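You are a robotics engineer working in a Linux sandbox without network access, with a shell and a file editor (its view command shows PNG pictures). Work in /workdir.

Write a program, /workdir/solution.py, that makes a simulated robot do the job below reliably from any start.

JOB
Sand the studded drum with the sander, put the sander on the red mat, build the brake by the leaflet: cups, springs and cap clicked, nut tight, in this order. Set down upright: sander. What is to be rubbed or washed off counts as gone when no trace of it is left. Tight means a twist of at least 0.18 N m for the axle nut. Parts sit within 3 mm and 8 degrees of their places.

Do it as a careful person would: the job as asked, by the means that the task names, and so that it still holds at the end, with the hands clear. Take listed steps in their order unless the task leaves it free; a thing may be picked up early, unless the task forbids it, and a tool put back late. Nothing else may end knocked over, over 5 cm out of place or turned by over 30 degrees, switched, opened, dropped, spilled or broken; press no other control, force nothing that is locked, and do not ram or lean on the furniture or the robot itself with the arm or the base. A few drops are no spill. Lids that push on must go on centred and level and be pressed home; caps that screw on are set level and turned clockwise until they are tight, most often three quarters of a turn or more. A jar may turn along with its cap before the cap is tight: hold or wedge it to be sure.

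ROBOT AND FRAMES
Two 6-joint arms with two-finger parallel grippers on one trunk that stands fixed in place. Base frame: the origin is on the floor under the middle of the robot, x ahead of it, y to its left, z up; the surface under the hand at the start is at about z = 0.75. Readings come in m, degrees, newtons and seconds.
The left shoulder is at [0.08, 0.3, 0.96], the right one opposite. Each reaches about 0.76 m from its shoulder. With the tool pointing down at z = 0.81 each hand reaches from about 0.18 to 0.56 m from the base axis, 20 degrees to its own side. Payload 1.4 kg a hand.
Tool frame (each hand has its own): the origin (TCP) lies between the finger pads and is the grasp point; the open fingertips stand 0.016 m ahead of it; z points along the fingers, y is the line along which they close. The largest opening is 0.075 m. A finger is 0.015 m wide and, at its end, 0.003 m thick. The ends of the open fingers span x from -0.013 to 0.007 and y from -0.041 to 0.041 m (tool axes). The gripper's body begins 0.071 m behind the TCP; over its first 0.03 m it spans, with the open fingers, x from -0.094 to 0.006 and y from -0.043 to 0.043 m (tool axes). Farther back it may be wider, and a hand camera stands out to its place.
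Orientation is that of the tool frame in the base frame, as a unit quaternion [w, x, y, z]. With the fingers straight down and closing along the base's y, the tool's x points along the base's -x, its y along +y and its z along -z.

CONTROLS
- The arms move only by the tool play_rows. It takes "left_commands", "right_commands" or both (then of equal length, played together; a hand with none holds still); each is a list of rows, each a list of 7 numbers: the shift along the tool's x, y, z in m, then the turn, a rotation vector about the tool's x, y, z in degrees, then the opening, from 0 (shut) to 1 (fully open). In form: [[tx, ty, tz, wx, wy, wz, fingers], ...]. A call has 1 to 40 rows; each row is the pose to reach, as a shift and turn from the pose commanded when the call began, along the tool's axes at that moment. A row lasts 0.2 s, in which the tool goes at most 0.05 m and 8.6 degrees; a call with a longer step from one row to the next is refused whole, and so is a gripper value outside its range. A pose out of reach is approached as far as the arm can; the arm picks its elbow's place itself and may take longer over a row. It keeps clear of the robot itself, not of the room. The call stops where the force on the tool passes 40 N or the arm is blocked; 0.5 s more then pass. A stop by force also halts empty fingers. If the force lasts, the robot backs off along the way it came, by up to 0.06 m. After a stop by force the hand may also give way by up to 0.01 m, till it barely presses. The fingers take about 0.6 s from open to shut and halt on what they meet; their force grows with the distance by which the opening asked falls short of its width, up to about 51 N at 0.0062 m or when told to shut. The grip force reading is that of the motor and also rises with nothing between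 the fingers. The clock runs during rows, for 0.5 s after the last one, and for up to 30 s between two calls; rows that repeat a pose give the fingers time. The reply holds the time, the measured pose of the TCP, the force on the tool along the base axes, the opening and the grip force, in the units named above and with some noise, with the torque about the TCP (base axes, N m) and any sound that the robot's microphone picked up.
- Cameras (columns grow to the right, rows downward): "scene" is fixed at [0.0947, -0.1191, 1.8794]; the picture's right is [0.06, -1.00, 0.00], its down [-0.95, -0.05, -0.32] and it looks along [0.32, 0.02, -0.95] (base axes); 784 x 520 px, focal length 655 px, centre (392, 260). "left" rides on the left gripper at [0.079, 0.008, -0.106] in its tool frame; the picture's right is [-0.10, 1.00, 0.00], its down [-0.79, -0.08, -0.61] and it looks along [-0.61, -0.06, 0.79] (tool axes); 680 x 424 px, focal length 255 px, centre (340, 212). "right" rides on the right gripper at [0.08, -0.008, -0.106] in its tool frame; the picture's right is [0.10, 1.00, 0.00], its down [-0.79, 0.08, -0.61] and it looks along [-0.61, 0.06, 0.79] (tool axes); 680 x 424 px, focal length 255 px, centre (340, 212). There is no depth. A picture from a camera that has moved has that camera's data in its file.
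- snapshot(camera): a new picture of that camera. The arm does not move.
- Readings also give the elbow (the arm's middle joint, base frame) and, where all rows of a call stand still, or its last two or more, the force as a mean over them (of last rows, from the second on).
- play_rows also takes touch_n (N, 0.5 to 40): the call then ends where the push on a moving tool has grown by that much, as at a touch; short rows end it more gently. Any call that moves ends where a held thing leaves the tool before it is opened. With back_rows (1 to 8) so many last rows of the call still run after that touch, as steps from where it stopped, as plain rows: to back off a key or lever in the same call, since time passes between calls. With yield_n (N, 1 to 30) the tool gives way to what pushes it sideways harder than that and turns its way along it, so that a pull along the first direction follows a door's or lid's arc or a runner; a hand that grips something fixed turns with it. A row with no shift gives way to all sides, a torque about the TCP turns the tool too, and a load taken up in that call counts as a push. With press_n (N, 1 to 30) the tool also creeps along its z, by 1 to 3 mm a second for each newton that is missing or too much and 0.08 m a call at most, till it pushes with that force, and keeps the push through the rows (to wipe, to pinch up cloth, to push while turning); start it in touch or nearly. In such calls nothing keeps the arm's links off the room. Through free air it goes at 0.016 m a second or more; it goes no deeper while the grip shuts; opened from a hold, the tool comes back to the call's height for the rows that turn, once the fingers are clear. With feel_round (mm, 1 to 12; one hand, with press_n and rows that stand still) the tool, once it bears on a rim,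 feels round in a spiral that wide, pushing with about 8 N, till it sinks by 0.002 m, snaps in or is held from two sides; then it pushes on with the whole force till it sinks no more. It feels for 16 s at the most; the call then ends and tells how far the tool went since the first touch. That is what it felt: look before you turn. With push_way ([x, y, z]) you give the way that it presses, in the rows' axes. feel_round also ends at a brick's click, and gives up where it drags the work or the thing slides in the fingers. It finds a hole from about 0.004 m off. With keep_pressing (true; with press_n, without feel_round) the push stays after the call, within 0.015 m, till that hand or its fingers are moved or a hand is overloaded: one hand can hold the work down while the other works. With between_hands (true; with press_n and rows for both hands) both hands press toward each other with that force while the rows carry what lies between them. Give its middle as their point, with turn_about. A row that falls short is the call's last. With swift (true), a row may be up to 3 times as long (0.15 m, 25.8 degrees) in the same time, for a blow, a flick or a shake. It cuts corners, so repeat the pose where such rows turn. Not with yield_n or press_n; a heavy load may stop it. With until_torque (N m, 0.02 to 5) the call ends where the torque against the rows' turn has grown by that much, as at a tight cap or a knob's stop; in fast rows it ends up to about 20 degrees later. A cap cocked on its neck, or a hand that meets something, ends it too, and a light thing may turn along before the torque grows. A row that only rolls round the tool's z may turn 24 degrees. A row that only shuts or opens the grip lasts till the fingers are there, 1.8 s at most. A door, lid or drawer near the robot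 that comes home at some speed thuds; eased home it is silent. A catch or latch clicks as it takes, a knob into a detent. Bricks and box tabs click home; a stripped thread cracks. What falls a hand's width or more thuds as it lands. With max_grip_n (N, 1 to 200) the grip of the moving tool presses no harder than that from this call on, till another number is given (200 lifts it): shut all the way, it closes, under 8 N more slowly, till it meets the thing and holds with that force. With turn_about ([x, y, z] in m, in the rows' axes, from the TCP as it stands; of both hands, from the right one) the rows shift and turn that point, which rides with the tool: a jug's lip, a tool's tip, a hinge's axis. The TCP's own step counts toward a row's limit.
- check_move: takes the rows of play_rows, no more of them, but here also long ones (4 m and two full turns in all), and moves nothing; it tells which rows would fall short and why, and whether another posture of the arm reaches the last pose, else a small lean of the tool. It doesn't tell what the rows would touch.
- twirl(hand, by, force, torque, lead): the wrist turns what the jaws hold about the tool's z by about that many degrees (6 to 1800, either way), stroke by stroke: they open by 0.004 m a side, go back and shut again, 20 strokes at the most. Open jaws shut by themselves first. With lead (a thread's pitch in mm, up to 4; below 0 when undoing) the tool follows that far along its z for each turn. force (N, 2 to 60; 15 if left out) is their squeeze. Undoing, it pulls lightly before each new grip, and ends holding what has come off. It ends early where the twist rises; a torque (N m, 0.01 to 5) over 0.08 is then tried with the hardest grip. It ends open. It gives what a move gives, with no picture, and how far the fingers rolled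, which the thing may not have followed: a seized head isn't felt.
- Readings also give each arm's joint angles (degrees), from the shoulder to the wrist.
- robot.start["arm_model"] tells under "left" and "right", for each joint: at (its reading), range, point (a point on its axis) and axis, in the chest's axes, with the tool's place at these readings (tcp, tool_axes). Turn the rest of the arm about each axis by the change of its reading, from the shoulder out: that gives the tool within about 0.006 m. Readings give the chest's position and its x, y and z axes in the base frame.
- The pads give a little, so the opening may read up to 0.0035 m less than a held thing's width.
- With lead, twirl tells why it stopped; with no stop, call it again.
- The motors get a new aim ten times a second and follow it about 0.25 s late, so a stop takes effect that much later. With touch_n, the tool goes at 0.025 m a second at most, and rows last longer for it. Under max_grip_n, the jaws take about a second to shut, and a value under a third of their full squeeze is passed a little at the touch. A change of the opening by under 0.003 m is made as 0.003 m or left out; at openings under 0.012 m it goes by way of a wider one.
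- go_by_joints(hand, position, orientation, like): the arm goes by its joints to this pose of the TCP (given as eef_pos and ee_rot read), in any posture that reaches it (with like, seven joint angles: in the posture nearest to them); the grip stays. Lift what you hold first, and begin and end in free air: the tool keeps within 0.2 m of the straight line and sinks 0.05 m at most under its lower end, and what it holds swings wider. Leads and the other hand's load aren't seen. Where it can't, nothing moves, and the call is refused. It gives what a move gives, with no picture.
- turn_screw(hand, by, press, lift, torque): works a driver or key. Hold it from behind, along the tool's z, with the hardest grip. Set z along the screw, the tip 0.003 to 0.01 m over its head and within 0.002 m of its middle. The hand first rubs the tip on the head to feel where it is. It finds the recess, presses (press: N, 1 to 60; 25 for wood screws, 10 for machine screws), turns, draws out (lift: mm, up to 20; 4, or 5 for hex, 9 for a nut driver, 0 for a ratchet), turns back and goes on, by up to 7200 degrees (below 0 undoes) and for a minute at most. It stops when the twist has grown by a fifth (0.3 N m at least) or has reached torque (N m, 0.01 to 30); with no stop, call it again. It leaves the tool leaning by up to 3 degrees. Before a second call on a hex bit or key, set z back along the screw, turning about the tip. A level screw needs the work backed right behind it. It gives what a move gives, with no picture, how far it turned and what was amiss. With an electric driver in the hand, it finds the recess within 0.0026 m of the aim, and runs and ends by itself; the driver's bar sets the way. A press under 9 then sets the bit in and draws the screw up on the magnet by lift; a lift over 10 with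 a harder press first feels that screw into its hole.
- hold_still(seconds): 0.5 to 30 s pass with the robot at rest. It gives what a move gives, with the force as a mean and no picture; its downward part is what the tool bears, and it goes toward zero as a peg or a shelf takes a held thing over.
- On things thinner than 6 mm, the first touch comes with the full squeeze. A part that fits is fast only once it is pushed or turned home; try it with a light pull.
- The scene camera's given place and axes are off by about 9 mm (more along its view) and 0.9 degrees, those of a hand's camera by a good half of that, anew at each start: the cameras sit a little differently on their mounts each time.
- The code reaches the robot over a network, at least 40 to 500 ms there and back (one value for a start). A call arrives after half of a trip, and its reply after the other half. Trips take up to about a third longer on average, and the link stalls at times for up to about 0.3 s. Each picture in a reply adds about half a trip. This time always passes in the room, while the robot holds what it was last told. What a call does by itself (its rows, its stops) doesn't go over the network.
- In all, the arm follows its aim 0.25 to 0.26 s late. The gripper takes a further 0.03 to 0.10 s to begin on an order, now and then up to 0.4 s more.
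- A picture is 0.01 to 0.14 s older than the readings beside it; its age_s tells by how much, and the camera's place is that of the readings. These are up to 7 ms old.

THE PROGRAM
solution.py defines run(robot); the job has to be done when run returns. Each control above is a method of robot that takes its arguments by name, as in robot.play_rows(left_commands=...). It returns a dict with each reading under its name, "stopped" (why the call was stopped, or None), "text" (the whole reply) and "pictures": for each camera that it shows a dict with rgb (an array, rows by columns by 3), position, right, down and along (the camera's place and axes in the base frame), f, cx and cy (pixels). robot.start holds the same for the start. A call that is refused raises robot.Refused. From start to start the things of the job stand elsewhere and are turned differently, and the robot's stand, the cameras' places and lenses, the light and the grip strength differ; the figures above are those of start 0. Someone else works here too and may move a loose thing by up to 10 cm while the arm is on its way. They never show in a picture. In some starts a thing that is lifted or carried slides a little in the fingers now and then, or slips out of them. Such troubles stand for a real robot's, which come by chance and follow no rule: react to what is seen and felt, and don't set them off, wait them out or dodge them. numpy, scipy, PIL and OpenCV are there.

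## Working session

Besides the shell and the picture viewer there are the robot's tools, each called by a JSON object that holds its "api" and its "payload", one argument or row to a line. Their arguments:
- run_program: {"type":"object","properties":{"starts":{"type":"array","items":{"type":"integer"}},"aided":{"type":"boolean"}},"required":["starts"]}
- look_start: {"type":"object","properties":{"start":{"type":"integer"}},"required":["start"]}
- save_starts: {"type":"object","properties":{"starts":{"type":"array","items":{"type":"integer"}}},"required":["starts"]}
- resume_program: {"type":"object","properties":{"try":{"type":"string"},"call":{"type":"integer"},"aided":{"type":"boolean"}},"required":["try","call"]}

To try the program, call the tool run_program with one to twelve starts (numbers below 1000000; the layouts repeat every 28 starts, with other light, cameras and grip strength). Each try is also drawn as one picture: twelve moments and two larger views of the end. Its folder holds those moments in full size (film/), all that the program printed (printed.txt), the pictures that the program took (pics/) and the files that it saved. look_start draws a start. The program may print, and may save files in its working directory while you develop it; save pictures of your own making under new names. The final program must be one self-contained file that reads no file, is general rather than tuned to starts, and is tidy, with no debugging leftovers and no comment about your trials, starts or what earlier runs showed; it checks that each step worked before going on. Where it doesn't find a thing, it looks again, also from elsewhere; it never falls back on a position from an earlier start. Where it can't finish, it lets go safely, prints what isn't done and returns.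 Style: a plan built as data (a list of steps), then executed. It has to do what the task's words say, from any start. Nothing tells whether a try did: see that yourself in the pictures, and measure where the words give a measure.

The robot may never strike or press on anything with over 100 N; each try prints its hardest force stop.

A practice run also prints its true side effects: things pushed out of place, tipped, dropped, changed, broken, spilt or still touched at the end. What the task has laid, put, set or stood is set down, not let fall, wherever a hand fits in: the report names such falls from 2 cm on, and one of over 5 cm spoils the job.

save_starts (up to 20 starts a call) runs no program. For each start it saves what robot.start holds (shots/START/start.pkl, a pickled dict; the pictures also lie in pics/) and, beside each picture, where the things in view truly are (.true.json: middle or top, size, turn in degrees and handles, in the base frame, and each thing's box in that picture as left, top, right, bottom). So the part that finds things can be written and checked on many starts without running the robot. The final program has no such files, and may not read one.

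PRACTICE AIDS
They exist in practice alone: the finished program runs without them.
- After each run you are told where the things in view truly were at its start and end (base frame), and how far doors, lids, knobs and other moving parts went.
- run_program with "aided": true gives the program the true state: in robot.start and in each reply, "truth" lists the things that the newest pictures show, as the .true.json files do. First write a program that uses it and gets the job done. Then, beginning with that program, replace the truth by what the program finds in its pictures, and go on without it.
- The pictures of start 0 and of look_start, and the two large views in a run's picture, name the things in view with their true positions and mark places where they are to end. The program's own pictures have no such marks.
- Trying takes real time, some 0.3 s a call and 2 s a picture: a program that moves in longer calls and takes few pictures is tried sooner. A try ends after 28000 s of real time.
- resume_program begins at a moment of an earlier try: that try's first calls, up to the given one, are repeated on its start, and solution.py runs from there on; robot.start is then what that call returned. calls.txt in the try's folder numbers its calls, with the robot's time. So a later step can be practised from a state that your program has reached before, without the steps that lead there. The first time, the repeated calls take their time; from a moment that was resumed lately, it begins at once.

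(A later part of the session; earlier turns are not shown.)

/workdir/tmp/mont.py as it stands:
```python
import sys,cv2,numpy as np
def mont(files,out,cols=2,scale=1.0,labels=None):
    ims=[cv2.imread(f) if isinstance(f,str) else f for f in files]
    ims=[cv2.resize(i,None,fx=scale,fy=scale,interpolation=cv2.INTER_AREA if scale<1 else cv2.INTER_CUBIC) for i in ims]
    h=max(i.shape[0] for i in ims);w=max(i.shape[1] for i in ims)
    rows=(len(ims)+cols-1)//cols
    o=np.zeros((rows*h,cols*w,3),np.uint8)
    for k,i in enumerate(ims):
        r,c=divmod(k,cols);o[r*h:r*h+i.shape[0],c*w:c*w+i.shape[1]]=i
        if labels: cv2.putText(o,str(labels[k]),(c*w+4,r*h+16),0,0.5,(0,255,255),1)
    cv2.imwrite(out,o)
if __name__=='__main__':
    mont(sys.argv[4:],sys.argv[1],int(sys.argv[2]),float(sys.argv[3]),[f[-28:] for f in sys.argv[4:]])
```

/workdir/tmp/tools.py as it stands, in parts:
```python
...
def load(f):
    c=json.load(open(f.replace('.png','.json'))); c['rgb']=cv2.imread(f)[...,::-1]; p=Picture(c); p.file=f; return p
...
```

```bash
cd /workdir; cat src/c_fit.py tmp/tools.py tmp/plate.py
```

```text
# ---------------------------------------------------------------------------------------------
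# Pictures, and the matching of shapes to the edges in them.
# ---------------------------------------------------------------------------------------------

NO_FACES = np.zeros((0, 3, 3))
COARSE = (5, 3, 2, 1.3, 0.9, 0.7)
FINE = (2, 1.3, 0.9, 0.7)


class Picture:
    """A picture with its lens; `told` is the camera's pose as the robot gives it."""

    def __init__(self, data):
        self.rgb = np.ascontiguousarray(data["rgb"])
        self.smooth = cv2.GaussianBlur(self.rgb.astype(np.float32), (0, 0), 0.6)
        self.focal, self.centre = data["f"], np.array([data["cx"] - 0.5, data["cy"] - 0.5])
        self.size = np.array(self.rgb.shape[1::-1])
        self.told = np.eye(4)
        self.told[:3, :3] = Rotation.from_matrix(np.c_[data["right"], data["down"], data["along"]]).as_matrix()
        self.told[:3, 3] = np.array(data["position"]) * 1000 - BENCH
        self.blind = np.zeros(self.rgb.shape[:2], np.uint8)

    def project(self, points):
        """Pixels of points that are given in the camera's frame."""
        return points[..., :2] / np.maximum(points[..., 2:], 1.0) * self.focal + self.centre

    def rays(self, pixels):
        flat = (np.asarray(pixels, float) - self.centre) / self.focal
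        return np.concatenate([flat, np.ones_like(flat[..., :1])], -1)

    def open_at(self, pixels, margin=3):
        inside = (pixels > margin).all(-1) & (pixels < self.size - 1 - margin).all(-1)
        column, row = np.moveaxis(np.clip(np.round(pixels), 0, self.size - 1).astype(int), -1, 0)
        return inside & (self.blind[row, column] == 0)

    def shows(self, points):
        return (points[..., 2] > 20) & self.open_at(self.project(points))

    def sample(self, pixels, image=None):
        grid = np.asarray(pixels, np.float32)
        return cv2.remap(self.smooth if image is None else image, grid[..., 0], grid[..., 1],
                         cv2.INTER_LINEAR, borderMode=cv2.BORDER_REPLICATE)


def hidden(points, faces, slack=2.0):
    """Which points lie behind one of the triangles; all in the camera's frame."""
    normal = np.cross(faces[:, 1] - faces[:, 0], faces[:, 2] - faces[:, 0])
    offset = np.einsum("ij,ij->i", normal, faces[:, 0])
    front = offset < -1e-6
    faces, normal, offset = faces[front], normal[front], offset[front]
    out = np.zeros(len(points), bool)
    if len(faces) and len(points):
        rays = unit(points).astype(np.float32)
        within = np.ones((len(points), len(faces)), bool)
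        for k in range(3):
            within &= rays @ unit(np.cross(faces[:, k], faces[:, (k + 1) % 3])).T.astype(np.float32) <= 1e-7
        i, j = np.nonzero(within)
        depth = offset[j] / np.minimum(np.einsum("ij,ij->i", rays[i], normal[j]), -1e-9)
        out[i[depth < np.linalg.norm(points[i], axis=1) - slack]] = True
    return out


class Outline:
    """The edge samples of a shape that a picture shows. pose: the shape in the camera's frame."""

    def __init__(self, picture, shape, pose, others=NO_FACES):
        index = shape.edges(inv(pose)[:3, 3])
        index = index[picture.shows(apply(pose, shape.points[index]))]
        index = index[~hidden(apply(pose, shape.points[index]), apply(pose, shape.faces), 2.5)]
        points = apply(pose, shape.points[index])
        pixels = picture.project(points)
        along = picture.project(points + 0.1 * shape.tangents[index] @ pose[:3, :3].T) - pixels
        keep = np.linalg.norm(along, axis=1) * points[:, 2] > 0.02 * picture.focal
        along = unit(along)
        across = along[:, ::-1] * [1, -1]
        for side in (-1.5, 1.5):
            keep &= ~hidden(picture.rays(pixels + side * across) * points[:, 2:], others)
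        self.picture, self.index = picture, index[keep]
        self.points, self.pixels = shape.points[self.index], pixels[keep]
        self.along, self.across = along[keep], across[keep]
        rays, normals = picture.rays(self.pixels), shape.normals[self.index]
        bright = shape.marks[self.index] == 3
        self.crease = (np.einsum("nkj,nj->nk", normals, rays @ pose[:3, :3]) < 0).all(1) & ~bright
        away = normals.sum(1) * np.where(bright[:, None], [1, 1, 0], 1) @ pose[:3, :3].T
        plane = np.cross(rays, np.c_[self.along, np.zeros(len(rays))])
        outward = np.sign(np.einsum("ij,ij->i", plane, away) * np.einsum("ij,ij->i", plane[:, :2], self.across))
        self.cues = np.where(bright[:, None], PALE, shape.cues[self.index]) * outward[:, None]

    def contrast(self, change):
        """How much each change of colour across a sample looks like that sample's edge."""
        signed = np.maximum(np.einsum("nsc,nc->ns", change, self.cues), 0)
        plain = np.abs(change.mean(2))
        tint = np.linalg.norm(change - change.mean(2, keepdims=True), axis=2)
        return np.where(self.crease[:, None], 0.35 * plain + 0.7 * tint, signed + 0.1 * plain)

    def search(self, reach):
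        """Finds the picture's edges within reach across each sample."""
        steps = np.arange(-reach - 1.0, reach + 1.01, 0.5)
        self.offsets = self.strengths = np.zeros((0, 1))
        if len(self.index):
            line = self.pixels[:, None] + steps[:, None] * self.across[:, None]
            profile = sum(self.picture.sample(line + k * self.along[:, None]) for k in (-1.2, 0, 1.2)) / 3
            slope = self.contrast((profile[:, :-2] - profile[:, 2:]) * 120 / (profile.mean((1, 2), keepdims=True) + 20))
            before, peak, after = slope[:, :-2], slope[:, 1:-1], slope[:, 2:]
            crest = (peak > before) & (peak >= after) & (peak > 2)
            self.offsets = steps[2:-2] + 0.25 * (before - after) / np.minimum(before - 2 * peak + after, -1e-6) * crest
            self.strengths = crest * peak / (peak + 8) * 2 * peak / (slope.max(1, keepdims=True) + peak + 1e-6)
        return self

    def gaps(self, pose, points=None):
        moved = self.picture.project(apply(pose, self.points if points is None else points))
        return np.einsum("ij,ij->i", moved - self.pixels, self.across)

    def targets(self, gaps, spread):
        """For each sample the offset that it is drawn to, and how much it counts."""
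        belief = self.strengths * np.exp(-0.5 * ((self.offsets - gaps[:, None]) / spread) ** 2)
        total = belief.sum(1)
        return (belief * self.offsets).sum(1) / (total + 1e-12), total / (total + 0.15)

    def slopes(self, pose):
        """The change of each gap with a small step of the shape in its own frame."""
        seen = apply(pose, self.points)
        pull = np.c_[self.across, -np.einsum("ij,ij->i", self.across, seen[:, :2]) / seen[:, 2]]
        pull = pull * self.picture.focal / seen[:, 2:] @ pose[:3, :3]
        return np.c_[pull, np.radians(np.cross(self.points, pull))]

    def slide(self, reach, stride=2.0):
        """The shift in pixels at which the whole outline fits best, and how well."""
        if not len(self.index):
            return np.zeros(2), 0.0
        steps = np.arange(-reach, reach + 0.1, stride)
        shifts = np.stack(np.meshgrid(steps, steps), -1).reshape(-1, 2)
        image = cv2.GaussianBlur(self.picture.smooth, (0, 0), stride * 0.5)
        at = self.pixels[:, None] + shifts
        inner, outer = (self.picture.sample(at + k * stride * self.across[:, None], image) for k in (-1, 1))
        slope = self.contrast((inner - outer) * 120 / ((inner + outer).mean(2, keepdims=True) / 2 + 20))
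        scores = np.where(self.picture.open_at(at), slope / (slope + 15), 0.15).mean(0)
        return shifts[scores.argmax()], float(scores.max())


@dataclass
class Sight:
    """A shape in a picture; pose maps the unknowns of a fit to its pose in the camera's frame."""
    picture: Picture
    shape: Shape
    pose: object
    used: bool = True
    count: int = 0
    score: float = 0.0
    weight: np.ndarray = field(default_factory=lambda: np.zeros((6, 6)))


def fit(sights, sigma, spreads=COARSE, start=None):
    """The unknowns that best lay the shapes on their pictures, and their covariance.

    sigma: how far each unknown is expected to be from zero."""
    sigma = np.asarray(sigma, float)
    x = np.zeros(len(sigma)) if start is None else np.array(start, float)
    used = [sight for sight in sights if sight.used]
    for spread in spreads:
        faces = [apply(sight.pose(x), sight.shape.faces) for sight in sights]
        outlines, chains = [], []
        for sight in used:
            others = [f for s, f in zip(sights, faces) if s.picture is sight.picture and s is not sight]
            pose = sight.pose(x)
            outline = Outline(sight.picture, sight.shape, pose, np.concatenate([NO_FACES] + others))
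            outlines.append(outline.search(2 * spread + 1))
            change = np.array([inv(pose) @ sight.pose(x + 0.01 * e) for e in np.eye(len(x))]) / 0.01
            chains.append(np.c_[change[:, :3, 3], np.degrees(change[:, [2, 0, 1], [1, 2, 0]])].T)
        for _ in range(4):
            normal, right = np.diag(sigma ** -2), -x / sigma ** 2
            for sight, outline, chain in zip(used, outlines, chains):
                pose = sight.pose(x)
                gaps, slopes = outline.gaps(pose), outline.slopes(pose)
                targets, weights = outline.targets(gaps, spread)
                sight.count, sight.score = len(gaps), weights.sum() / max(len(gaps), 1)
                weights = weights / (1 + spread) ** 2 * 2
                sight.weight = slopes.T @ (slopes * weights[:, None])
                normal += chain.T @ sight.weight @ chain
                right += chain.T @ (slopes.T @ (weights * (targets - gaps)))
            x += np.linalg.solve(normal, right)
    return x, np.linalg.inv(normal)

import sys,json,glob,pickle,os,time
import numpy as np,cv2
sys.path.insert(0,'/workdir/tmp')
from mont import mont
np.set_printoptions(precision=2,suppress=True,linewidth=200)
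G={}
for f in sorted(glob.glob('/workdir/src/[a-z]_*.py')): exec(compile(open(f).read(),f,'exec'),globals())
def load(f):
    c=json.load(open(f.replace('.png','.json'))); c['rgb']=cv2.imread(f)[...,::-1]; p=Picture(c); p.file=f; return p
def overlay(pic,items,zoom=3,crop=None,flip=True,margin=20,col=None,vis=True):
    """items: list of (shape,pose in camera)"""
    faces=[apply(p,s.faces) for s,p in items]
    px=[]
    for k,(s,p) in enumerate(items):
        i=s.edges(inv(p)[:3,3]); P=apply(p,s.points[i]); P=P[P[:,2]>10]
        if vis: P=P[~hidden(P,np.concatenate(faces),2.5)]
        px.append(pic.project(P))
    if crop is None:
        a=px[0] if len(px[0]) else np.array([[340,212.]]); crop=[*(np.maximum(a.min(0)-margin,0)).astype(int),*np.minimum(a.max(0)+margin,pic.size).astype(int)]
    x0,y0,x1,y1=crop
    if x1<=x0+2 or y1<=y0+2: x0,y0,x1,y1=0,0,*pic.size
    im=cv2.resize(pic.rgb[y0:y1,x0:x1,::-1],None,fx=zoom,fy=zoom,interpolation=cv2.INTER_CUBIC)
    cols=[(0,255,0),(255,0,255),(255,255,0),(0,200,255),(255,100,0)]
    for k,a in enumerate(px):
        for q in a: cv2.circle(im,tuple((((q-[x0,y0]+0.5)*zoom-0.5)*16).round().astype(int).tolist()),10 if zoom<5 else 16,cols[k%5],-1,cv2.LINE_AA,4)
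    return np.ascontiguousarray(im[::-1,::-1]) if flip else im
def finger_blind(pic,side):
    g=cv2.GaussianBlur(pic.rgb,(0,0),1).astype(int)
    m=np.zeros(g.shape[:2],np.uint8)
    for poly in ([[270,175],[282,200],[280,424],[100,424],[110,310]],[[412,165],[398,190],[400,424],[580,424],[580,300]]):
        poly=np.array(poly)
        if side=='right': poly[:,0]=679-poly[:,0]
        cv2.fillPoly(m,[poly],1)
    m[310:]=1
    pic.blind=m
def read_pose(r,side):
    q=r[side+'_ee_rot']; T=np.eye(4); T[:3,:3]=Rotation.from_quat([*q[1:],q[0]]).as_matrix(); T[:3,3]=np.array(r[side+'_eef_pos'])*1000-BENCH; return T
from ba import *
def make(p):
    g=lambda k:p[k]
    s=lathe([(0,g('zb'),0),(g('ro'),g('zb'),1),(g('ro'),g('zr'),1),(g('ri'),g('zr'),3),(g('ri'),g('zf'),0),(g('rd'),g('zf'),0),(g('rd'),42,0),(0,42,0)],OLIVE,96,3)
    s=s+lathe([(0,42,0),(g('rc'),42,1),(g('rc'),g('zc'),1),(g('rs'),g('zc'),0),(g('rs'),g('zs')-1,1),(g('rs')-1,g('zs'),1),(g('rt'),g('zs'),0),(g('rt'),g('zt')-1.5,1),(g('rt')-1.5,g('zt'),1),(0,g('zt'),0)],GREY)
    for y in (1,-1):
        s=s+lathe([(0,42,0),(g('ra'),42,1),(g('ra'),g('za')-2,1),(g('ra')-2,g('za'),1),(0,g('za'),0)],GREY,24,1).placed(shift(g('xa'),y*g('ya')))
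        s=s+lathe([(0,42,0),(g('rp'),42,1),(g('rp'),g('zp')-1,1),(g('rp')-1,g('zp'),1),(0,g('zp'),0)],GREY,24,1).placed(shift(g('xp'),y*g('yp')))
    return s
par={'zb': 31.74, 'ro': 103.0, 'zr': 41.86, 'ri': 100, 'zf': 35.56, 'rd': 73.71, 'rc': 14.36, 'zc': 67.91, 'rs': 10.03, 'zs': 138.37, 'rt': 6.76, 'zt': 156.37, 'ra': 4.97, 'za': 64.43, 'xa': -56.38, 'ya': 16.51, 'rp': 2, 'zp': 68, 'xp': 0.0, 'yp': 57.77}
```

```bash
cd /workdir; cat src/dev0.py src/dev1.py tmp/run1.py tmp/ba.py tmp/calfit.py tmp/a.py tmp/lay.py tmp/mont.py
```

```text
import numpy as np, time, pickle
from scipy.spatial.transform import Rotation as Rot
import cv2
def quat2R(q): return Rot.from_quat([q[1],q[2],q[3],q[0]]).as_matrix()
def R2quat(R):
    q=Rot.from_matrix(R).as_quat(); return [q[3],q[0],q[1],q[2]]
def rx(a): return Rot.from_euler('x',a,degrees=True).as_matrix()
def ry(a): return Rot.from_euler('y',a,degrees=True).as_matrix()
def rz(a): return Rot.from_euler('z',a,degrees=True).as_matrix()
DOWN=np.diag([-1.,1,-1])
def tool(yaw=0,pitch=0,roll=0): return rz(yaw)@ry(-pitch)@DOWN@rz(roll)
def ik(side,p,R):
    s=1 if side=='left' else -1
    W=np.asarray(p)-0.1664*R[:,2]-0.044*R[:,0]-np.array([0.06,0.3*s,0.96])
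    a=np.degrees(np.arctan2(W[1],W[0])); Rl=rz(-a)@R
    z=Rl[:,2]; S=np.degrees(np.arctan2(z[0],z[2]))%360
    M=ry(-S)@Rl
    b=np.degrees(np.arctan2(-M[1,2],M[2,2]))
    N=rx(-b)@M; c=np.degrees(np.arctan2(N[1,0],N[0,0]))
    r=np.hypot(W[0],W[1])-0.02-0.074*np.sin(np.radians(S)); h=W[2]-0.074*np.cos(np.radians(S))
    d=np.hypot(r,h); l1,l2=0.264,0.2523
    cs=(d*d-l1*l1-l2*l2)/(2*l1*l2)
    if abs(cs)>1: return None
    e=np.degrees(np.arccos(cs))
    q2=np.degrees(np.arctan2(r,h)-np.arctan2(l2*np.sin(np.radians(e)),l1+l2*np.cos(np.radians(e))))
    q3=e+13.78
    return np.array([-s*a,q2,q3,S-q2-q3,90-s*b,-s*c])
def fk(side,q):
    s=1 if side=='left' else -1
    a,q2,q3,q4,b,c=-s*q[0],q[1],q[2],q[3],s*(90-q[4]),-s*q[5]
    S=q2+q3+q4; e=np.radians(q2+q3-13.78); t=np.radians(q2); u=np.radians(S)
    r=0.02+0.264*np.sin(t)+0.2523*np.sin(e)+0.074*np.sin(u); h=0.264*np.cos(t)+0.2523*np.cos(e)+0.074*np.cos(u)
    R=rz(a)@ry(S)@rx(b)@rz(c)
    return np.array([0.06,0.3*s,0.96])+rz(a)@[r,0,h]+R@[0.044,0,0.1664],R
def lookpose(side,target,dist,elev,az=None,roll=0,off=15):
    s=1 if side=='left' else -1
    if az is None: az=np.degrees(np.arctan2(target[1]-0.3*s,target[0]-0.06))
    R=tool(az,elev+off-38,roll)
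    ray=R@np.array([-np.sin(np.radians(38-off)),0,np.cos(np.radians(38-off))])
    c=np.array(target)-dist*ray
    return c-R@np.array([0.079,0.008*s,-0.106]),R
LOG=[]
def strip(r): return {k:v for k,v in r.items() if k not in('pictures','text')}
class Arm:
    def __init__(s,robot,side):
        s.robot=robot; s.side=side; s.last=robot.start
        s.p=np.array(robot.start[side+'_eef_pos']); s.R=quat2R(robot.start[side+'_ee_rot']); s.g=1.0
    def meas(s): return np.array(s.last[s.side+'_eef_pos']),quat2R(s.last[s.side+'_ee_rot'])
    def go(s,p,R=None,g=None,v=0.04,w=8,hold=0,tag='',**kw):
        R=s.R if R is None else R; g=s.g if g is None else g
        d=s.R.T@(np.array(p)-s.p); rv=Rot.from_matrix(s.R.T@R).as_rotvec(degrees=True)
        n=max(1,int(np.ceil(max(np.linalg.norm(d)/v,np.linalg.norm(rv)/w))))
        rows=[list(d*k/n)+list(rv*k/n)+[g] for k in range(1,n+1)]
        rows+= [rows[-1]]*hold
        r=s.robot.play_rows(**{s.side+'_commands':[[float(x) for x in q] for q in rows]},**kw)
        s.last=r; s.p=np.array(p,float); s.R=R; s.g=g
        LOG.append(dict(kind='go',tag=tag,side=s.side,p=s.p,R=s.R,g=g,r=strip(r)))
        return r
    def joints(s,p,R,tag=''):
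        r=s.robot.go_by_joints(hand=s.side,position=[float(x) for x in p],orientation=[float(x) for x in R2quat(R)])
        s.last=r; s.p=np.array(p,float); s.R=R
        LOG.append(dict(kind='joints',tag=tag,side=s.side,p=s.p,R=s.R,g=s.g,r=strip(r)))
        return r
    def snap(s,tag=''):
        r=s.robot.snapshot(camera=s.side); LOG.append(dict(kind='snap',tag=tag,side=s.side,p=s.p,R=s.R,g=s.g,r=strip(r),pic=r['pictures'][s.side])); return r
def save(): pickle.dump(LOG,open('log.pkl','wb'))
LIM=np.array([[-148,173],[-88,118],[20,170],[-85,85],[5,175],[-112,112]])
def okq(q): return q is not None and (q>LIM[:,0]).all() and (q<LIM[:,1]).all()
def run(robot):
    tr={t['name']:t for t in robot.start['truth']}
    w=tr['axle washer']; PL=np.array(w['centre'])+rz(w['yaw']+90)@[0.183,0.023,0.03]
    LOG.append(dict(kind='start',r=strip(robot.start),PL=PL))
    rng=np.random.default_rng(int(PL[1]*1e4)%1000)
    for side in ['left','right']:
        A=Arm(robot,side); s=1 if side=='left' else -1
        home=(A.p.copy(),A.R.copy())
        A.go(A.p+[0,0,0.08])
        az0=np.degrees(np.arctan2(PL[1]-0.3*s,PL[0]-0.06))
        n=0
        for it in range(5000):
            p,R=lookpose(side,PL,rng.uniform(0.2,0.36),rng.uniform(25,75),az0+rng.uniform(-50,50),rng.uniform(-30,30),rng.uniform(8,22))
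            R=R@rz(rng.uniform(-25,25))
            q=ik(side,p,R)
            if not okq(q) or p[0]>0.6 or p[2]<0.865 or (p[2]<0.94 and np.linalg.norm(p[:2]-PL[:2])<0.07): continue
            if not okq(ik(side,[p[0],p[1],max(p[2],0.94)],R)) or p[1]*s<-0.1: continue
            try:
                if A.p[2]<0.94: A.go([A.p[0],A.p[1],0.94])
                A.go([p[0],p[1],max(p[2],0.94)],R,g=[1,1,0.5,0.25,0][n%5])
                r=A.go(p,R,hold=1)
                if r['stopped']: print(r['stopped']); A.joints(p,R)
            except robot.Refused as e: print(e); continue
            A.snap('cal'); n+=1
            if n%4==0:
                A.go(p+[0,0,0.015]+rng.normal(size=3)*0.005,R@Rot.from_rotvec(rng.normal(size=3)*3,degrees=True).as_matrix(),hold=1); A.snap('cal')
            if n>=24: break
        A.go([A.p[0],A.p[1],max(A.p[2],0.94)])
        A.go(home[0]+[0,0,0.08],home[1],g=1)
    save()
from tools import *
def bundle(views,make,par,free,poses,prior=None,spreads=(4,3,2,1.5,1,.7,.7),others=None,verbose=True,extra=None):
    """views: pictures; make(par)->Shape; poses: shape in camera for each view; prior: sigma(6) in camera frame"""
    p0=[p.copy() for p in poses]; poses=[p.copy() for p in poses]; par=dict(par); n=len(views); m=len(free)
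    for sp in spreads:
        sh=make(par); D=[]
        for k in free:
            for e in (0.01,-0.01,0.002):
                s2=make({**par,k:par[k]+e})
                if len(s2.points)==len(sh.points): break
            D.append((s2.points-sh.points)/e if len(s2.points)==len(sh.points) else sh.points*0)
        Ms=[Outline(v,sh,p,NO_FACES if others is None else others[i]).search(sp*2+1) for i,(v,p) in enumerate(zip(views,poses))]
        dp=np.zeros(m)
        for it in range(4):
            H=np.zeros((6*n+m,)*2); b=np.zeros(6*n+m); tot=[]
            for i,(v,M) in enumerate(zip(views,Ms)):
                if not len(M.index): H[6*i:6*i+6,6*i:6*i+6]+=np.eye(6); continue
                pts=M.points+sum((d[M.index]*x for d,x in zip(D,dp)),np.zeros(3))
                g=M.gaps(poses[i],pts); t,w=M.targets(g,sp)
                J=[(M.gaps(step_pose(np.eye(6)[j]*.01)@poses[i],pts)-g)/.01 for j in range(6)]+[(M.gaps(poses[i],pts+.01*d[M.index])-g)/.01 for d in D]
                J=np.array(J).T; ix=np.r_[6*i:6*i+6,6*n:6*n+m]
                H[np.ix_(ix,ix)]+=J.T@(J*w[:,None]); b[ix]+=J.T@(w*(t-g)); tot.append((w.mean(),np.sqrt((w*(t-g)**2).sum()/w.sum())))
                if prior is not None:
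                    W=1/np.array(prior)**2; H[6*i:6*i+6,6*i:6*i+6]+=np.diag(W); b[6*i:6*i+6]-=W*pose_step(poses[i]@inv(p0[i]))
            H+=np.eye(len(b))*1e-3; H[6*n:,6*n:]+=np.eye(m)*.3
            x=np.linalg.solve(H,b)
            poses=[step_pose(x[6*i:6*i+6])@p for i,p in enumerate(poses)]; dp+=x[6*n:]
        for k,x in zip(free,dp): par[k]+=x
        if verbose: print(sp,np.mean(tot,0))
    return par,poses
from tools import *
out=pickle.load(open('tmp/cal.pkl','rb'))
def torque(side,q):
    Ls=link_poses(side,q); s=SIDES[side]
    ax=[-s*Ls[0][:3,2],Ls[1][:3,1],Ls[2][:3,1],Ls[3][:3,1],-s*Ls[4][:3,0],-s*Ls[5][:3,0]*0-s*Ls[5][:3,2]]
    ms=[(1,1.2,[0,0,132]),(2,0.8,[0,0,130]),(3,0.4,[-20,0,50]),(4,0.4,[0,0,20]),(5,0.7,[10,0,80])]
    t=np.zeros(6)
    for j in range(6):
        for k,m,c in ms:
            if k>=j: t[j]+=ax[j]@np.cross(apply(Ls[k],c)-Ls[j][:3,3],[0,0,-9.81*m])/1000
    return t
def prep(s):
    d=pickle.load(open(f'shots/{s}/start.pkl','rb')); M={side:inv(read_pose(d,side))@Picture(d['pictures'][side]).told for side in SIDES}
    res=[r for r in out[s] if r['score']>.52]
    for r in res:
        r['M']=M[r['side']]; r['q']=inverse(r['side'],r['told']@inv(r['M'])); r['t']=torque(r['side'],r['q'])
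        C=np.eye(4);C[:3,:3]=r['cmd'][1];C[:3,3]=r['cmd'][0]*1000-BENCH; qc=inverse(r['side'],C); r['e']=(qc if qc is not None else r['q'])-r['q']
    return res
def solve(res,feats,sigs):
    st=np.median([pose_step(r['told']@r['P']) for r in res],0); nf=len(sigs); n=6+6*nf
    F=[np.array(feats(r)) for r in res]
    x=np.zeros(4+2*n); sig=np.r_[50,50,10,3,np.tile(np.r_[[3.5]*3,[.4]*3,np.repeat(sigs,6)],2)]
    def err(r,f,g,m,dq):
        T=shift(st[0]+g[0],st[1]+g[1],g[3])@rz(st[5]+g[2])
        cam=forward(r['side'],r['q']+dq)@r['M']@step_pose(m)
        return pose_step(shift(0,0,-60)@inv(r['P'])@inv(cam)@T@shift(0,0,60))
    S=np.array([.6,.6,.6,.25,.25,.25])
    for it in range(6):
        H=np.diag(sig**-2.); b=-x/sig**2; E=[]
        for r,f in zip(res,F):
            o=4+n*(r['side']=='right'); y=x[o:o+n]; v=np.r_[x[:4],y[:6],(y[6:].reshape(nf,6)*f).sum(0)]
            fn=lambda v:err(r,f,v[:4],v[4:10],v[10:])
            e=fn(v); J0=np.array([(fn(v+d*1e-3)-e)/1e-3 for d in np.eye(16)]).T
            J=np.zeros((6,len(x))); J[:,:4]=J0[:,:4]; J[:,o:o+6]=J0[:,4:10]; J[:,o+6:o+n]=np.concatenate([J0[:,10:]*k for k in f],1)
            w=1/S**2/(1+((e/S)**2).sum()/20 if it>1 else 1); H+=J.T@(J*w[:,None]); b-=J.T@(w*e); E.append(e)
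        x+=np.linalg.solve(H,b)
    return x,np.array(E),st
if __name__=='__main__':
  for s in out:
    res=prep(s); one=np.ones(6)
    for name,feats,sigs in [('off',lambda r:[one],[3]),('flex',lambda r:[one,r['t']],[3,1]),('flex+sign',lambda r:[one,r['t'],np.tanh(r['t']/.05)],[3,1,1]),('flex+lash',lambda r:[one,r['t'],np.tanh(r['e']/.3)],[3,1,1]),('flex+gain',lambda r:[one,r['t'],np.radians(r['q']-[0,30,90,40,90,0])],[3,1,2])]:
        x,E,st=solve(res,feats,sigs); print(s,name,np.sqrt((E**2).mean(0)),np.median(abs(E),0)*1.48,x[:4]+[st[0],st[1],st[5],0])
        if name in('flex+lash','flex+gain'):
            for y in x[4:].reshape(2,-1,6): print('    ',*y.round(1))
from tools import *
out=pickle.load(open('tmp/cal.pkl','rb'))
np.set_printoptions(precision=3)
MOUNT={}
for side in SIDES:
    m=np.array([pose_step(inv(read_pose(r['r'],side))@r['told']) for s in out for r in out[s] if r['side']==side]); print(side,m.mean(0),m.std(0)); MOUNT[side]=step_pose(m.mean(0))
np.set_printoptions(precision=2)
def torque(side,q):
    Ls=link_poses(side,q); s=SIDES[side]
    ax=[-s*Ls[0][:3,2],Ls[1][:3,1],Ls[2][:3,1],Ls[3][:3,1],-s*Ls[4][:3,0],-s*Ls[5][:3,2]]
    ms=[(1,1.2,[0,0,132]),(2,0.8,[0,0,130]),(3,0.4,[-20,0,50]),(4,0.4,[0,0,20]),(5,0.7,[10,0,80])]
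    t=np.zeros(6)
    for j in range(6):
        for k,m,c in ms:
            if k>=j: t[j]+=ax[j]@np.cross(apply(Ls[k],c)-Ls[j][:3,3],[0,0,-9.81*m])/1000
    return t
for s in out:
    res=[r for r in out[s] if r['score']>.52]
    for r in res:
        r['q']=inverse(r['side'],r['told']@inv(MOUNT[r['side']])); r['t']=torque(r['side'],r['q'])
        C=np.eye(4);C[:3,:3]=r['cmd'][1];C[:3,3]=r['cmd'][0]*1000-BENCH; r['e']=(inverse(r['side'],C) if inverse(r['side'],C) is not None else r['q'])-r['q']
    st=np.median([pose_step(r['told']@r['P']) for r in res],0)
    for name,use in [('off',[1,0,0,0]),('off+flex',[1,1,0,0]),('off+flex+sign',[1,1,1,0]),('off+flex+lash',[1,1,0,1])]:
        def errs(x):
            T=shift(st[0]+x[0],st[1]+x[1],x[3])@rz(st[5]+x[2]); E=[]
            for r in res:
                y=x[4:].reshape(2,5,6)[0 if r['side']=='left' else 1]
                cam=forward(r['side'],r['q']+y[1]+use[1]*y[2]*r['t']+use[2]*y[3]*np.tanh(r['t']/0.05)+use[3]*y[4]*np.tanh(r['e']/.3))@MOUNT[r['side']]@step_pose(y[0])
                E.append(pose_step(shift(0,0,-60)@inv(r['P'])@inv(cam)@T@shift(0,0,60)))
            return np.array(E)
        sig=np.r_[50,50,10,10,np.tile(np.r_[[4]*3,[.5]*3,[3]*6,[1]*6,[1]*6,[1]*6],2)]
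        sol=least_squares(lambda x:np.r_[(errs(x)/[.5,.5,.5,.25,.25,.25]).ravel(),x/sig],np.zeros(64),loss='soft_l1',max_nfev=12)
        E=errs(sol.x); print(s,name,np.sqrt((E**2).mean(0)),np.median(abs(E),0)*1.48,sol.x[:4]+[st[0],st[1],st[5],0])
        if use[1] and not use[3]:
            for y in sol.x[4:].reshape(2,5,6): print('    ',*y[:3+use[2]])
import json,glob,sys
def truth(s):
    T={}
    for c in ['scene','left','right']:
        for t in json.load(open(f'shots/{s}/pics/000_{c}.true.json'))['things']:
            p=t.get('centre',t.get('top'))
            T[(t['name'],tuple(p))]=t
    return list(T.values())
if __name__=='__main__':
    import collections
    by=collections.defaultdict(list)
    for s in range(40):
        for t in truth(s): by[t['name']].append((s,t))
    for n,l in by.items():
        print(n,len(l),l[0][1]['size'],set(tuple(t['size']) for s,t in l), set(k for s,t in l for k in t))
        print('   ',' '.join(f"{s}:({t.get('centre',t.get('top'))[0]*1000:.0f},{t.get('centre',t.get('top'))[1]*1000:.0f},{t.get('centre',t.get('top'))[2]*1000-750:.0f}|{t['yaw']:.0f},{t.get('tilt')})" for s,t in l if s<28))
import sys,cv2,numpy as np
def mont(files,out,cols=2,scale=1.0,labels=None):
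    ims=[cv2.imread(f) if isinstance(f,str) else f for f in files]
    ims=[cv2.resize(i,None,fx=scale,fy=scale,interpolation=cv2.INTER_AREA if scale<1 else cv2.INTER_CUBIC) for i in ims]
    h=max(i.shape[0] for i in ims);w=max(i.shape[1] for i in ims)
    rows=(len(ims)+cols-1)//cols
    o=np.zeros((rows*h,cols*w,3),np.uint8)
    for k,i in enumerate(ims):
        r,c=divmod(k,cols);o[r*h:r*h+i.shape[0],c*w:c*w+i.shape[1]]=i
        if labels: cv2.putText(o,str(labels[k]),(c*w+4,r*h+16),0,0.5,(0,255,255),1)
    cv2.imwrite(out,o)
if __name__=='__main__':
    mont(sys.argv[4:],sys.argv[1],int(sys.argv[2]),float(sys.argv[3]),[f[-28:] for f in sys.argv[4:]])
```

View /workdir/start0/pics/000_scene.png

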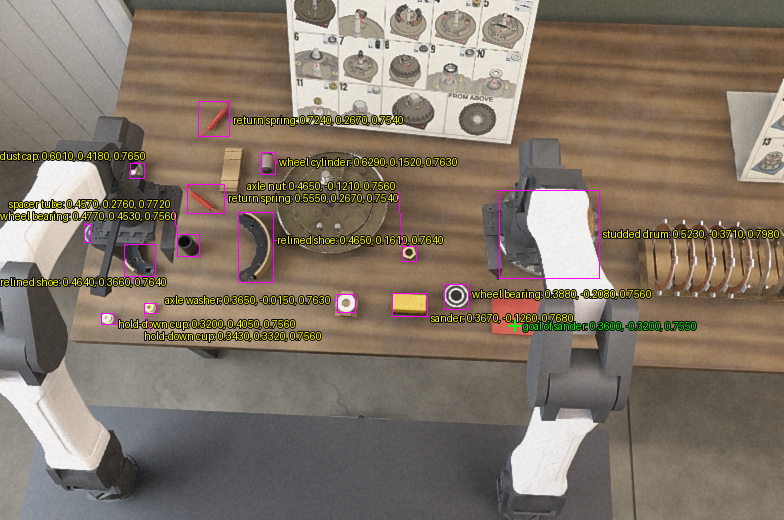

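```bash
cd /workdir; ls runs/004_start0/pics runs/005_start0/pics | head -150 | tr '\n' ' '; cat runs/007_start0/printed.txt | head -50; ls runs/007_start0
```

```text
runs/004_start0/pics: 000_left.json 000_left.png 000_right.json 000_right.png 000_scene.json 000_scene.png 003_right.json 003_right.png 006_right.json 006_right.png 008_right.json 008_right.png 010_right.json 010_right.png 013_right.json 013_right.png 015_right.json 015_right.png 017_right.json 017_right.png 018_scene.json 018_scene.png  runs/005_start0/pics: 000_left.json 000_left.png 000_right.json 000_right.png 000_scene.json 000_scene.png 006_left.json 006_left.png 010_left.json 010_left.png 015_left.json 015_left.png 020_left.json 020_left.png 025_left.json 025_left.png 029_left.json 029_left.png 034_left.json 034_left.png 039_left.json 039_left.png 044_left.json 044_left.png 047_left.json 047_left.png 051_left.json 051_left.png 053_left.json 053_left.png 057_left.json 057_left.png 059_left.json 059_left.png 063_left.json 063_left.png 065_left.json 065_left.png 069_left.json 069_left.png 072_left.json 072_left.png 075_left.json 075_left.png 077_scene.json 077_scene.png calls.txt
film
film.png
log.pkl
pics
printed.txt
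solution.py
```

```bash
cd /workdir; cat shots/0/pics/000_scene.true.json | head -c 3000
```

```text
{"time_s": 0.0, "things": [{"name": "sander", "centre": [0.367, -0.126, 0.768], "size": [0.06, 0.032, 0.036], "yaw": -90.0, "tilt": 0, "foot_top_z": [0.75, 0.786], "box": [392, 293, 427, 316]}, {"name": "studded drum", "centre": [0.523, -0.371, 0.798], "size": [0.189, 0.189, 0.096], "yaw": 101.0, "tilt": 0, "foot_top_z": [0.75, 0.846], "box": [499, 190, 599, 278]}, {"name": "red mat", "top": [0.36, -0.32, 0.755], "size": [0.096, 0.072], "yaw": -90.0}, {"name": "wheel cylinder", "centre": [0.629, 0.152, 0.763], "size": [0.038, 0.022, 0.027], "yaw": 180.0, "tilt": 0, "foot_top_z": [0.75, 0.777], "box": [261, 152, 275, 174]}, {"name": "relined shoe", "centre": [0.464, 0.366, 0.764], "size": [0.066, 0.13, 0.028], "yaw": 89.0, "tilt": 180, "foot_top_z": [0.75, 0.778], "box": [124, 244, 155, 276]}, {"name": "wheel bearing", "centre": [0.477, 0.453, 0.756], "size": [0.042, 0.042, 0.012], "yaw": 87.0, "tilt": 0, "foot_top_z": [0.75, 0.762], "box": [84, 224, 91, 242]}, {"name": "relined shoe", "centre": [0.465, 0.161, 0.764], "size": [0.066, 0.13, 0.028], "yaw": -76.0, "tilt": 0, "foot_top_z": [0.75, 0.778], "box": [238, 212, 273, 282]}, {"name": "wheel bearing", "centre": [0.388, -0.208, 0.756], "size": [0.042, 0.042, 0.012], "yaw": 142.0, "tilt": 0, "foot_top_z": [0.75, 0.762], "box": [444, 284, 468, 309]}, {"name": "spacer tube", "centre": [0.457, 0.276, 0.772], "size": [0.027, 0.027, 0.044], "yaw": 149.0, "tilt": 0, "foot_top_z": [0.75, 0.794], "box": [177, 234, 199, 256]}, {"name": "axle washer", "centre": [0.365, -0.015, 0.763], "size": [0.032, 0.032, 0.003], "yaw": -90.0, "tilt": 0, "foot_top_z": [0.762, 0.765], "box": [337, 294, 355, 312]}, {"name": "hold-down cup", "centre":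 [0.32, 0.405, 0.756], "size": [0.017, 0.017, 0.012], "yaw": -104.0, "tilt": 0, "foot_top_z": [0.75, 0.762], "box": [101, 313, 114, 324]}, {"name": "hold-down cup", "centre": [0.343, 0.332, 0.756], "size": [0.017, 0.017, 0.012], "yaw": -99.0, "tilt": 0, "foot_top_z": [0.75, 0.762], "box": [144, 303, 156, 313]}, {"name": "return spring", "centre": [0.555, 0.267, 0.754], "size": [0.09, 0.011, 0.019], "yaw": -125.0, "tilt": 72, "foot_top_z": [0.746, 0.762], "box": [187, 184, 224, 213]}, {"name": "return spring", "centre": [0.724, 0.267, 0.754], "size": [0.09, 0.011, 0.019], "yaw": -31.0, "tilt": 72, "foot_top_z": [0.746, 0.762], "box": [198, 101, 229, 136]}, {"name": "axle nut", "centre": [0.465, -0.121, 0.756], "size": [0.025, 0.022, 0.012], "yaw": -44.0, "tilt": 0, "foot_top_z": [0.75, 0.762], "box": [402, 246, 416, 261]}, {"name": "dust cap", "centre": [0.601, 0.418, 0.765], "size": [0.059, 0.059, 0.03], "yaw": -26.0, "tilt": 0, "foot_top_z": [0.75, 0.78], "box": [130, 163, 144, 178]}]}
```

```bash
cd /workdir; python tmp/mont.py tmp/m1.png 2 1.3 runs/004_start0/pics/0{08,10,13,15}_right.png
```

```text
(no output)
```

View /workdir/tmp/m1.png

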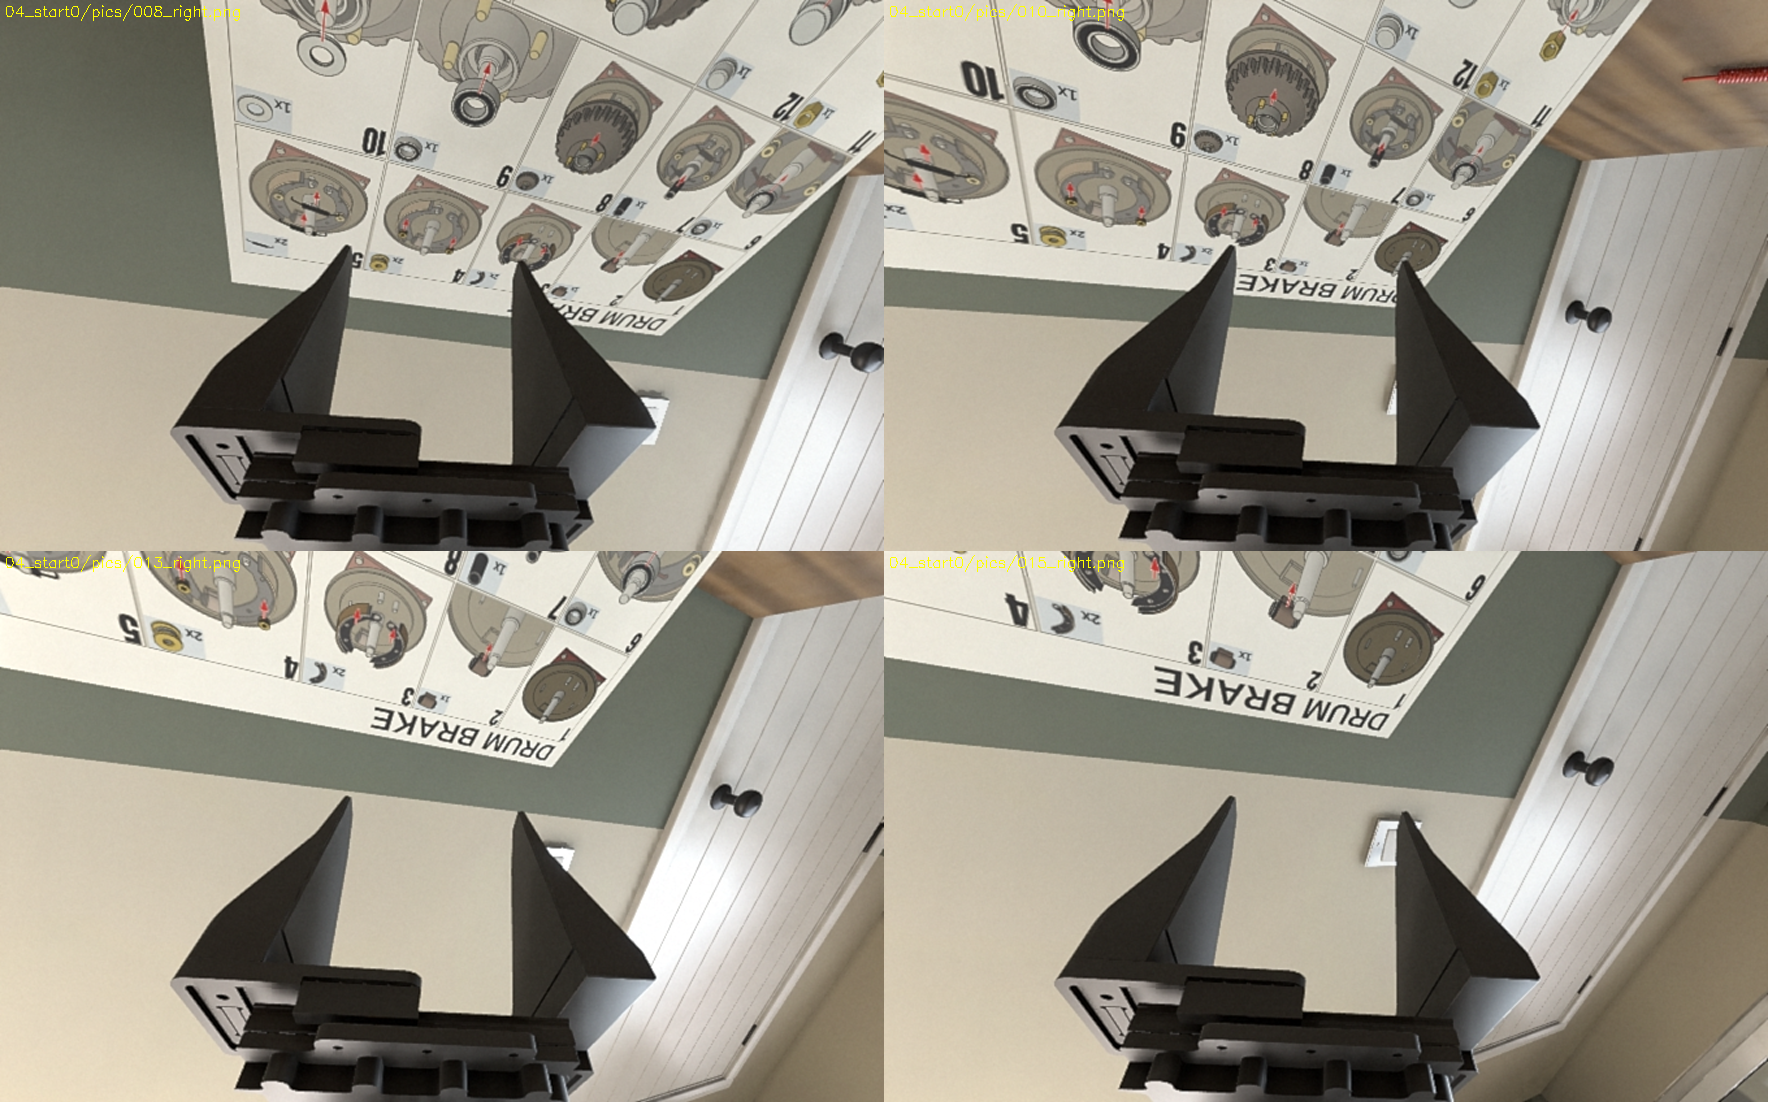

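```bash
cd /workdir; export OMP_NUM_THREADS=1; cat > tmp/a.py <<'E'
from tools import *
L=pickle.load(open('runs/007_start0/log.pkl','rb'))
sn=[(l,L[i-1]) for i,l in enumerate(L) if l['kind']=='snap' and l['side']=='left']
ims=[]
for l,p in sn[:7]:
    print(l['g'],p['r']['left_opening'])
for k in (0,2,3,5):
    im=sn[k][0]['pic']['rgb'][140:424,100:600,::-1]
    im=(255*(im/255.)**0.5).astype(np.uint8)
    ims.append(cv2.resize(im,None,fx=1.8,fy=1.8,interpolation=cv2.INTER_CUBIC))
mont(ims,'tmp/m1.png',2)
# tips across starts
for side in SIDES:
  acc=[]
  for s in range(40):
    g=cv2.imread(f'shots/{s}/pics/000_{side}.png').max(2)
    acc.append(g<60)
  cv2.imwrite(f'tmp/acc_{side}.png',(np.mean(acc,0)*255).astype(np.uint8))
mont(['tmp/acc_left.png','tmp/acc_right.png'],'tmp/m2.png',2,1.3)
E
python tmp/a.py
```

```text
1 0.075
1 0.075
0.5 0.038
0.25 0.019
0.25 0.019
0 0.0
1 0.075
```

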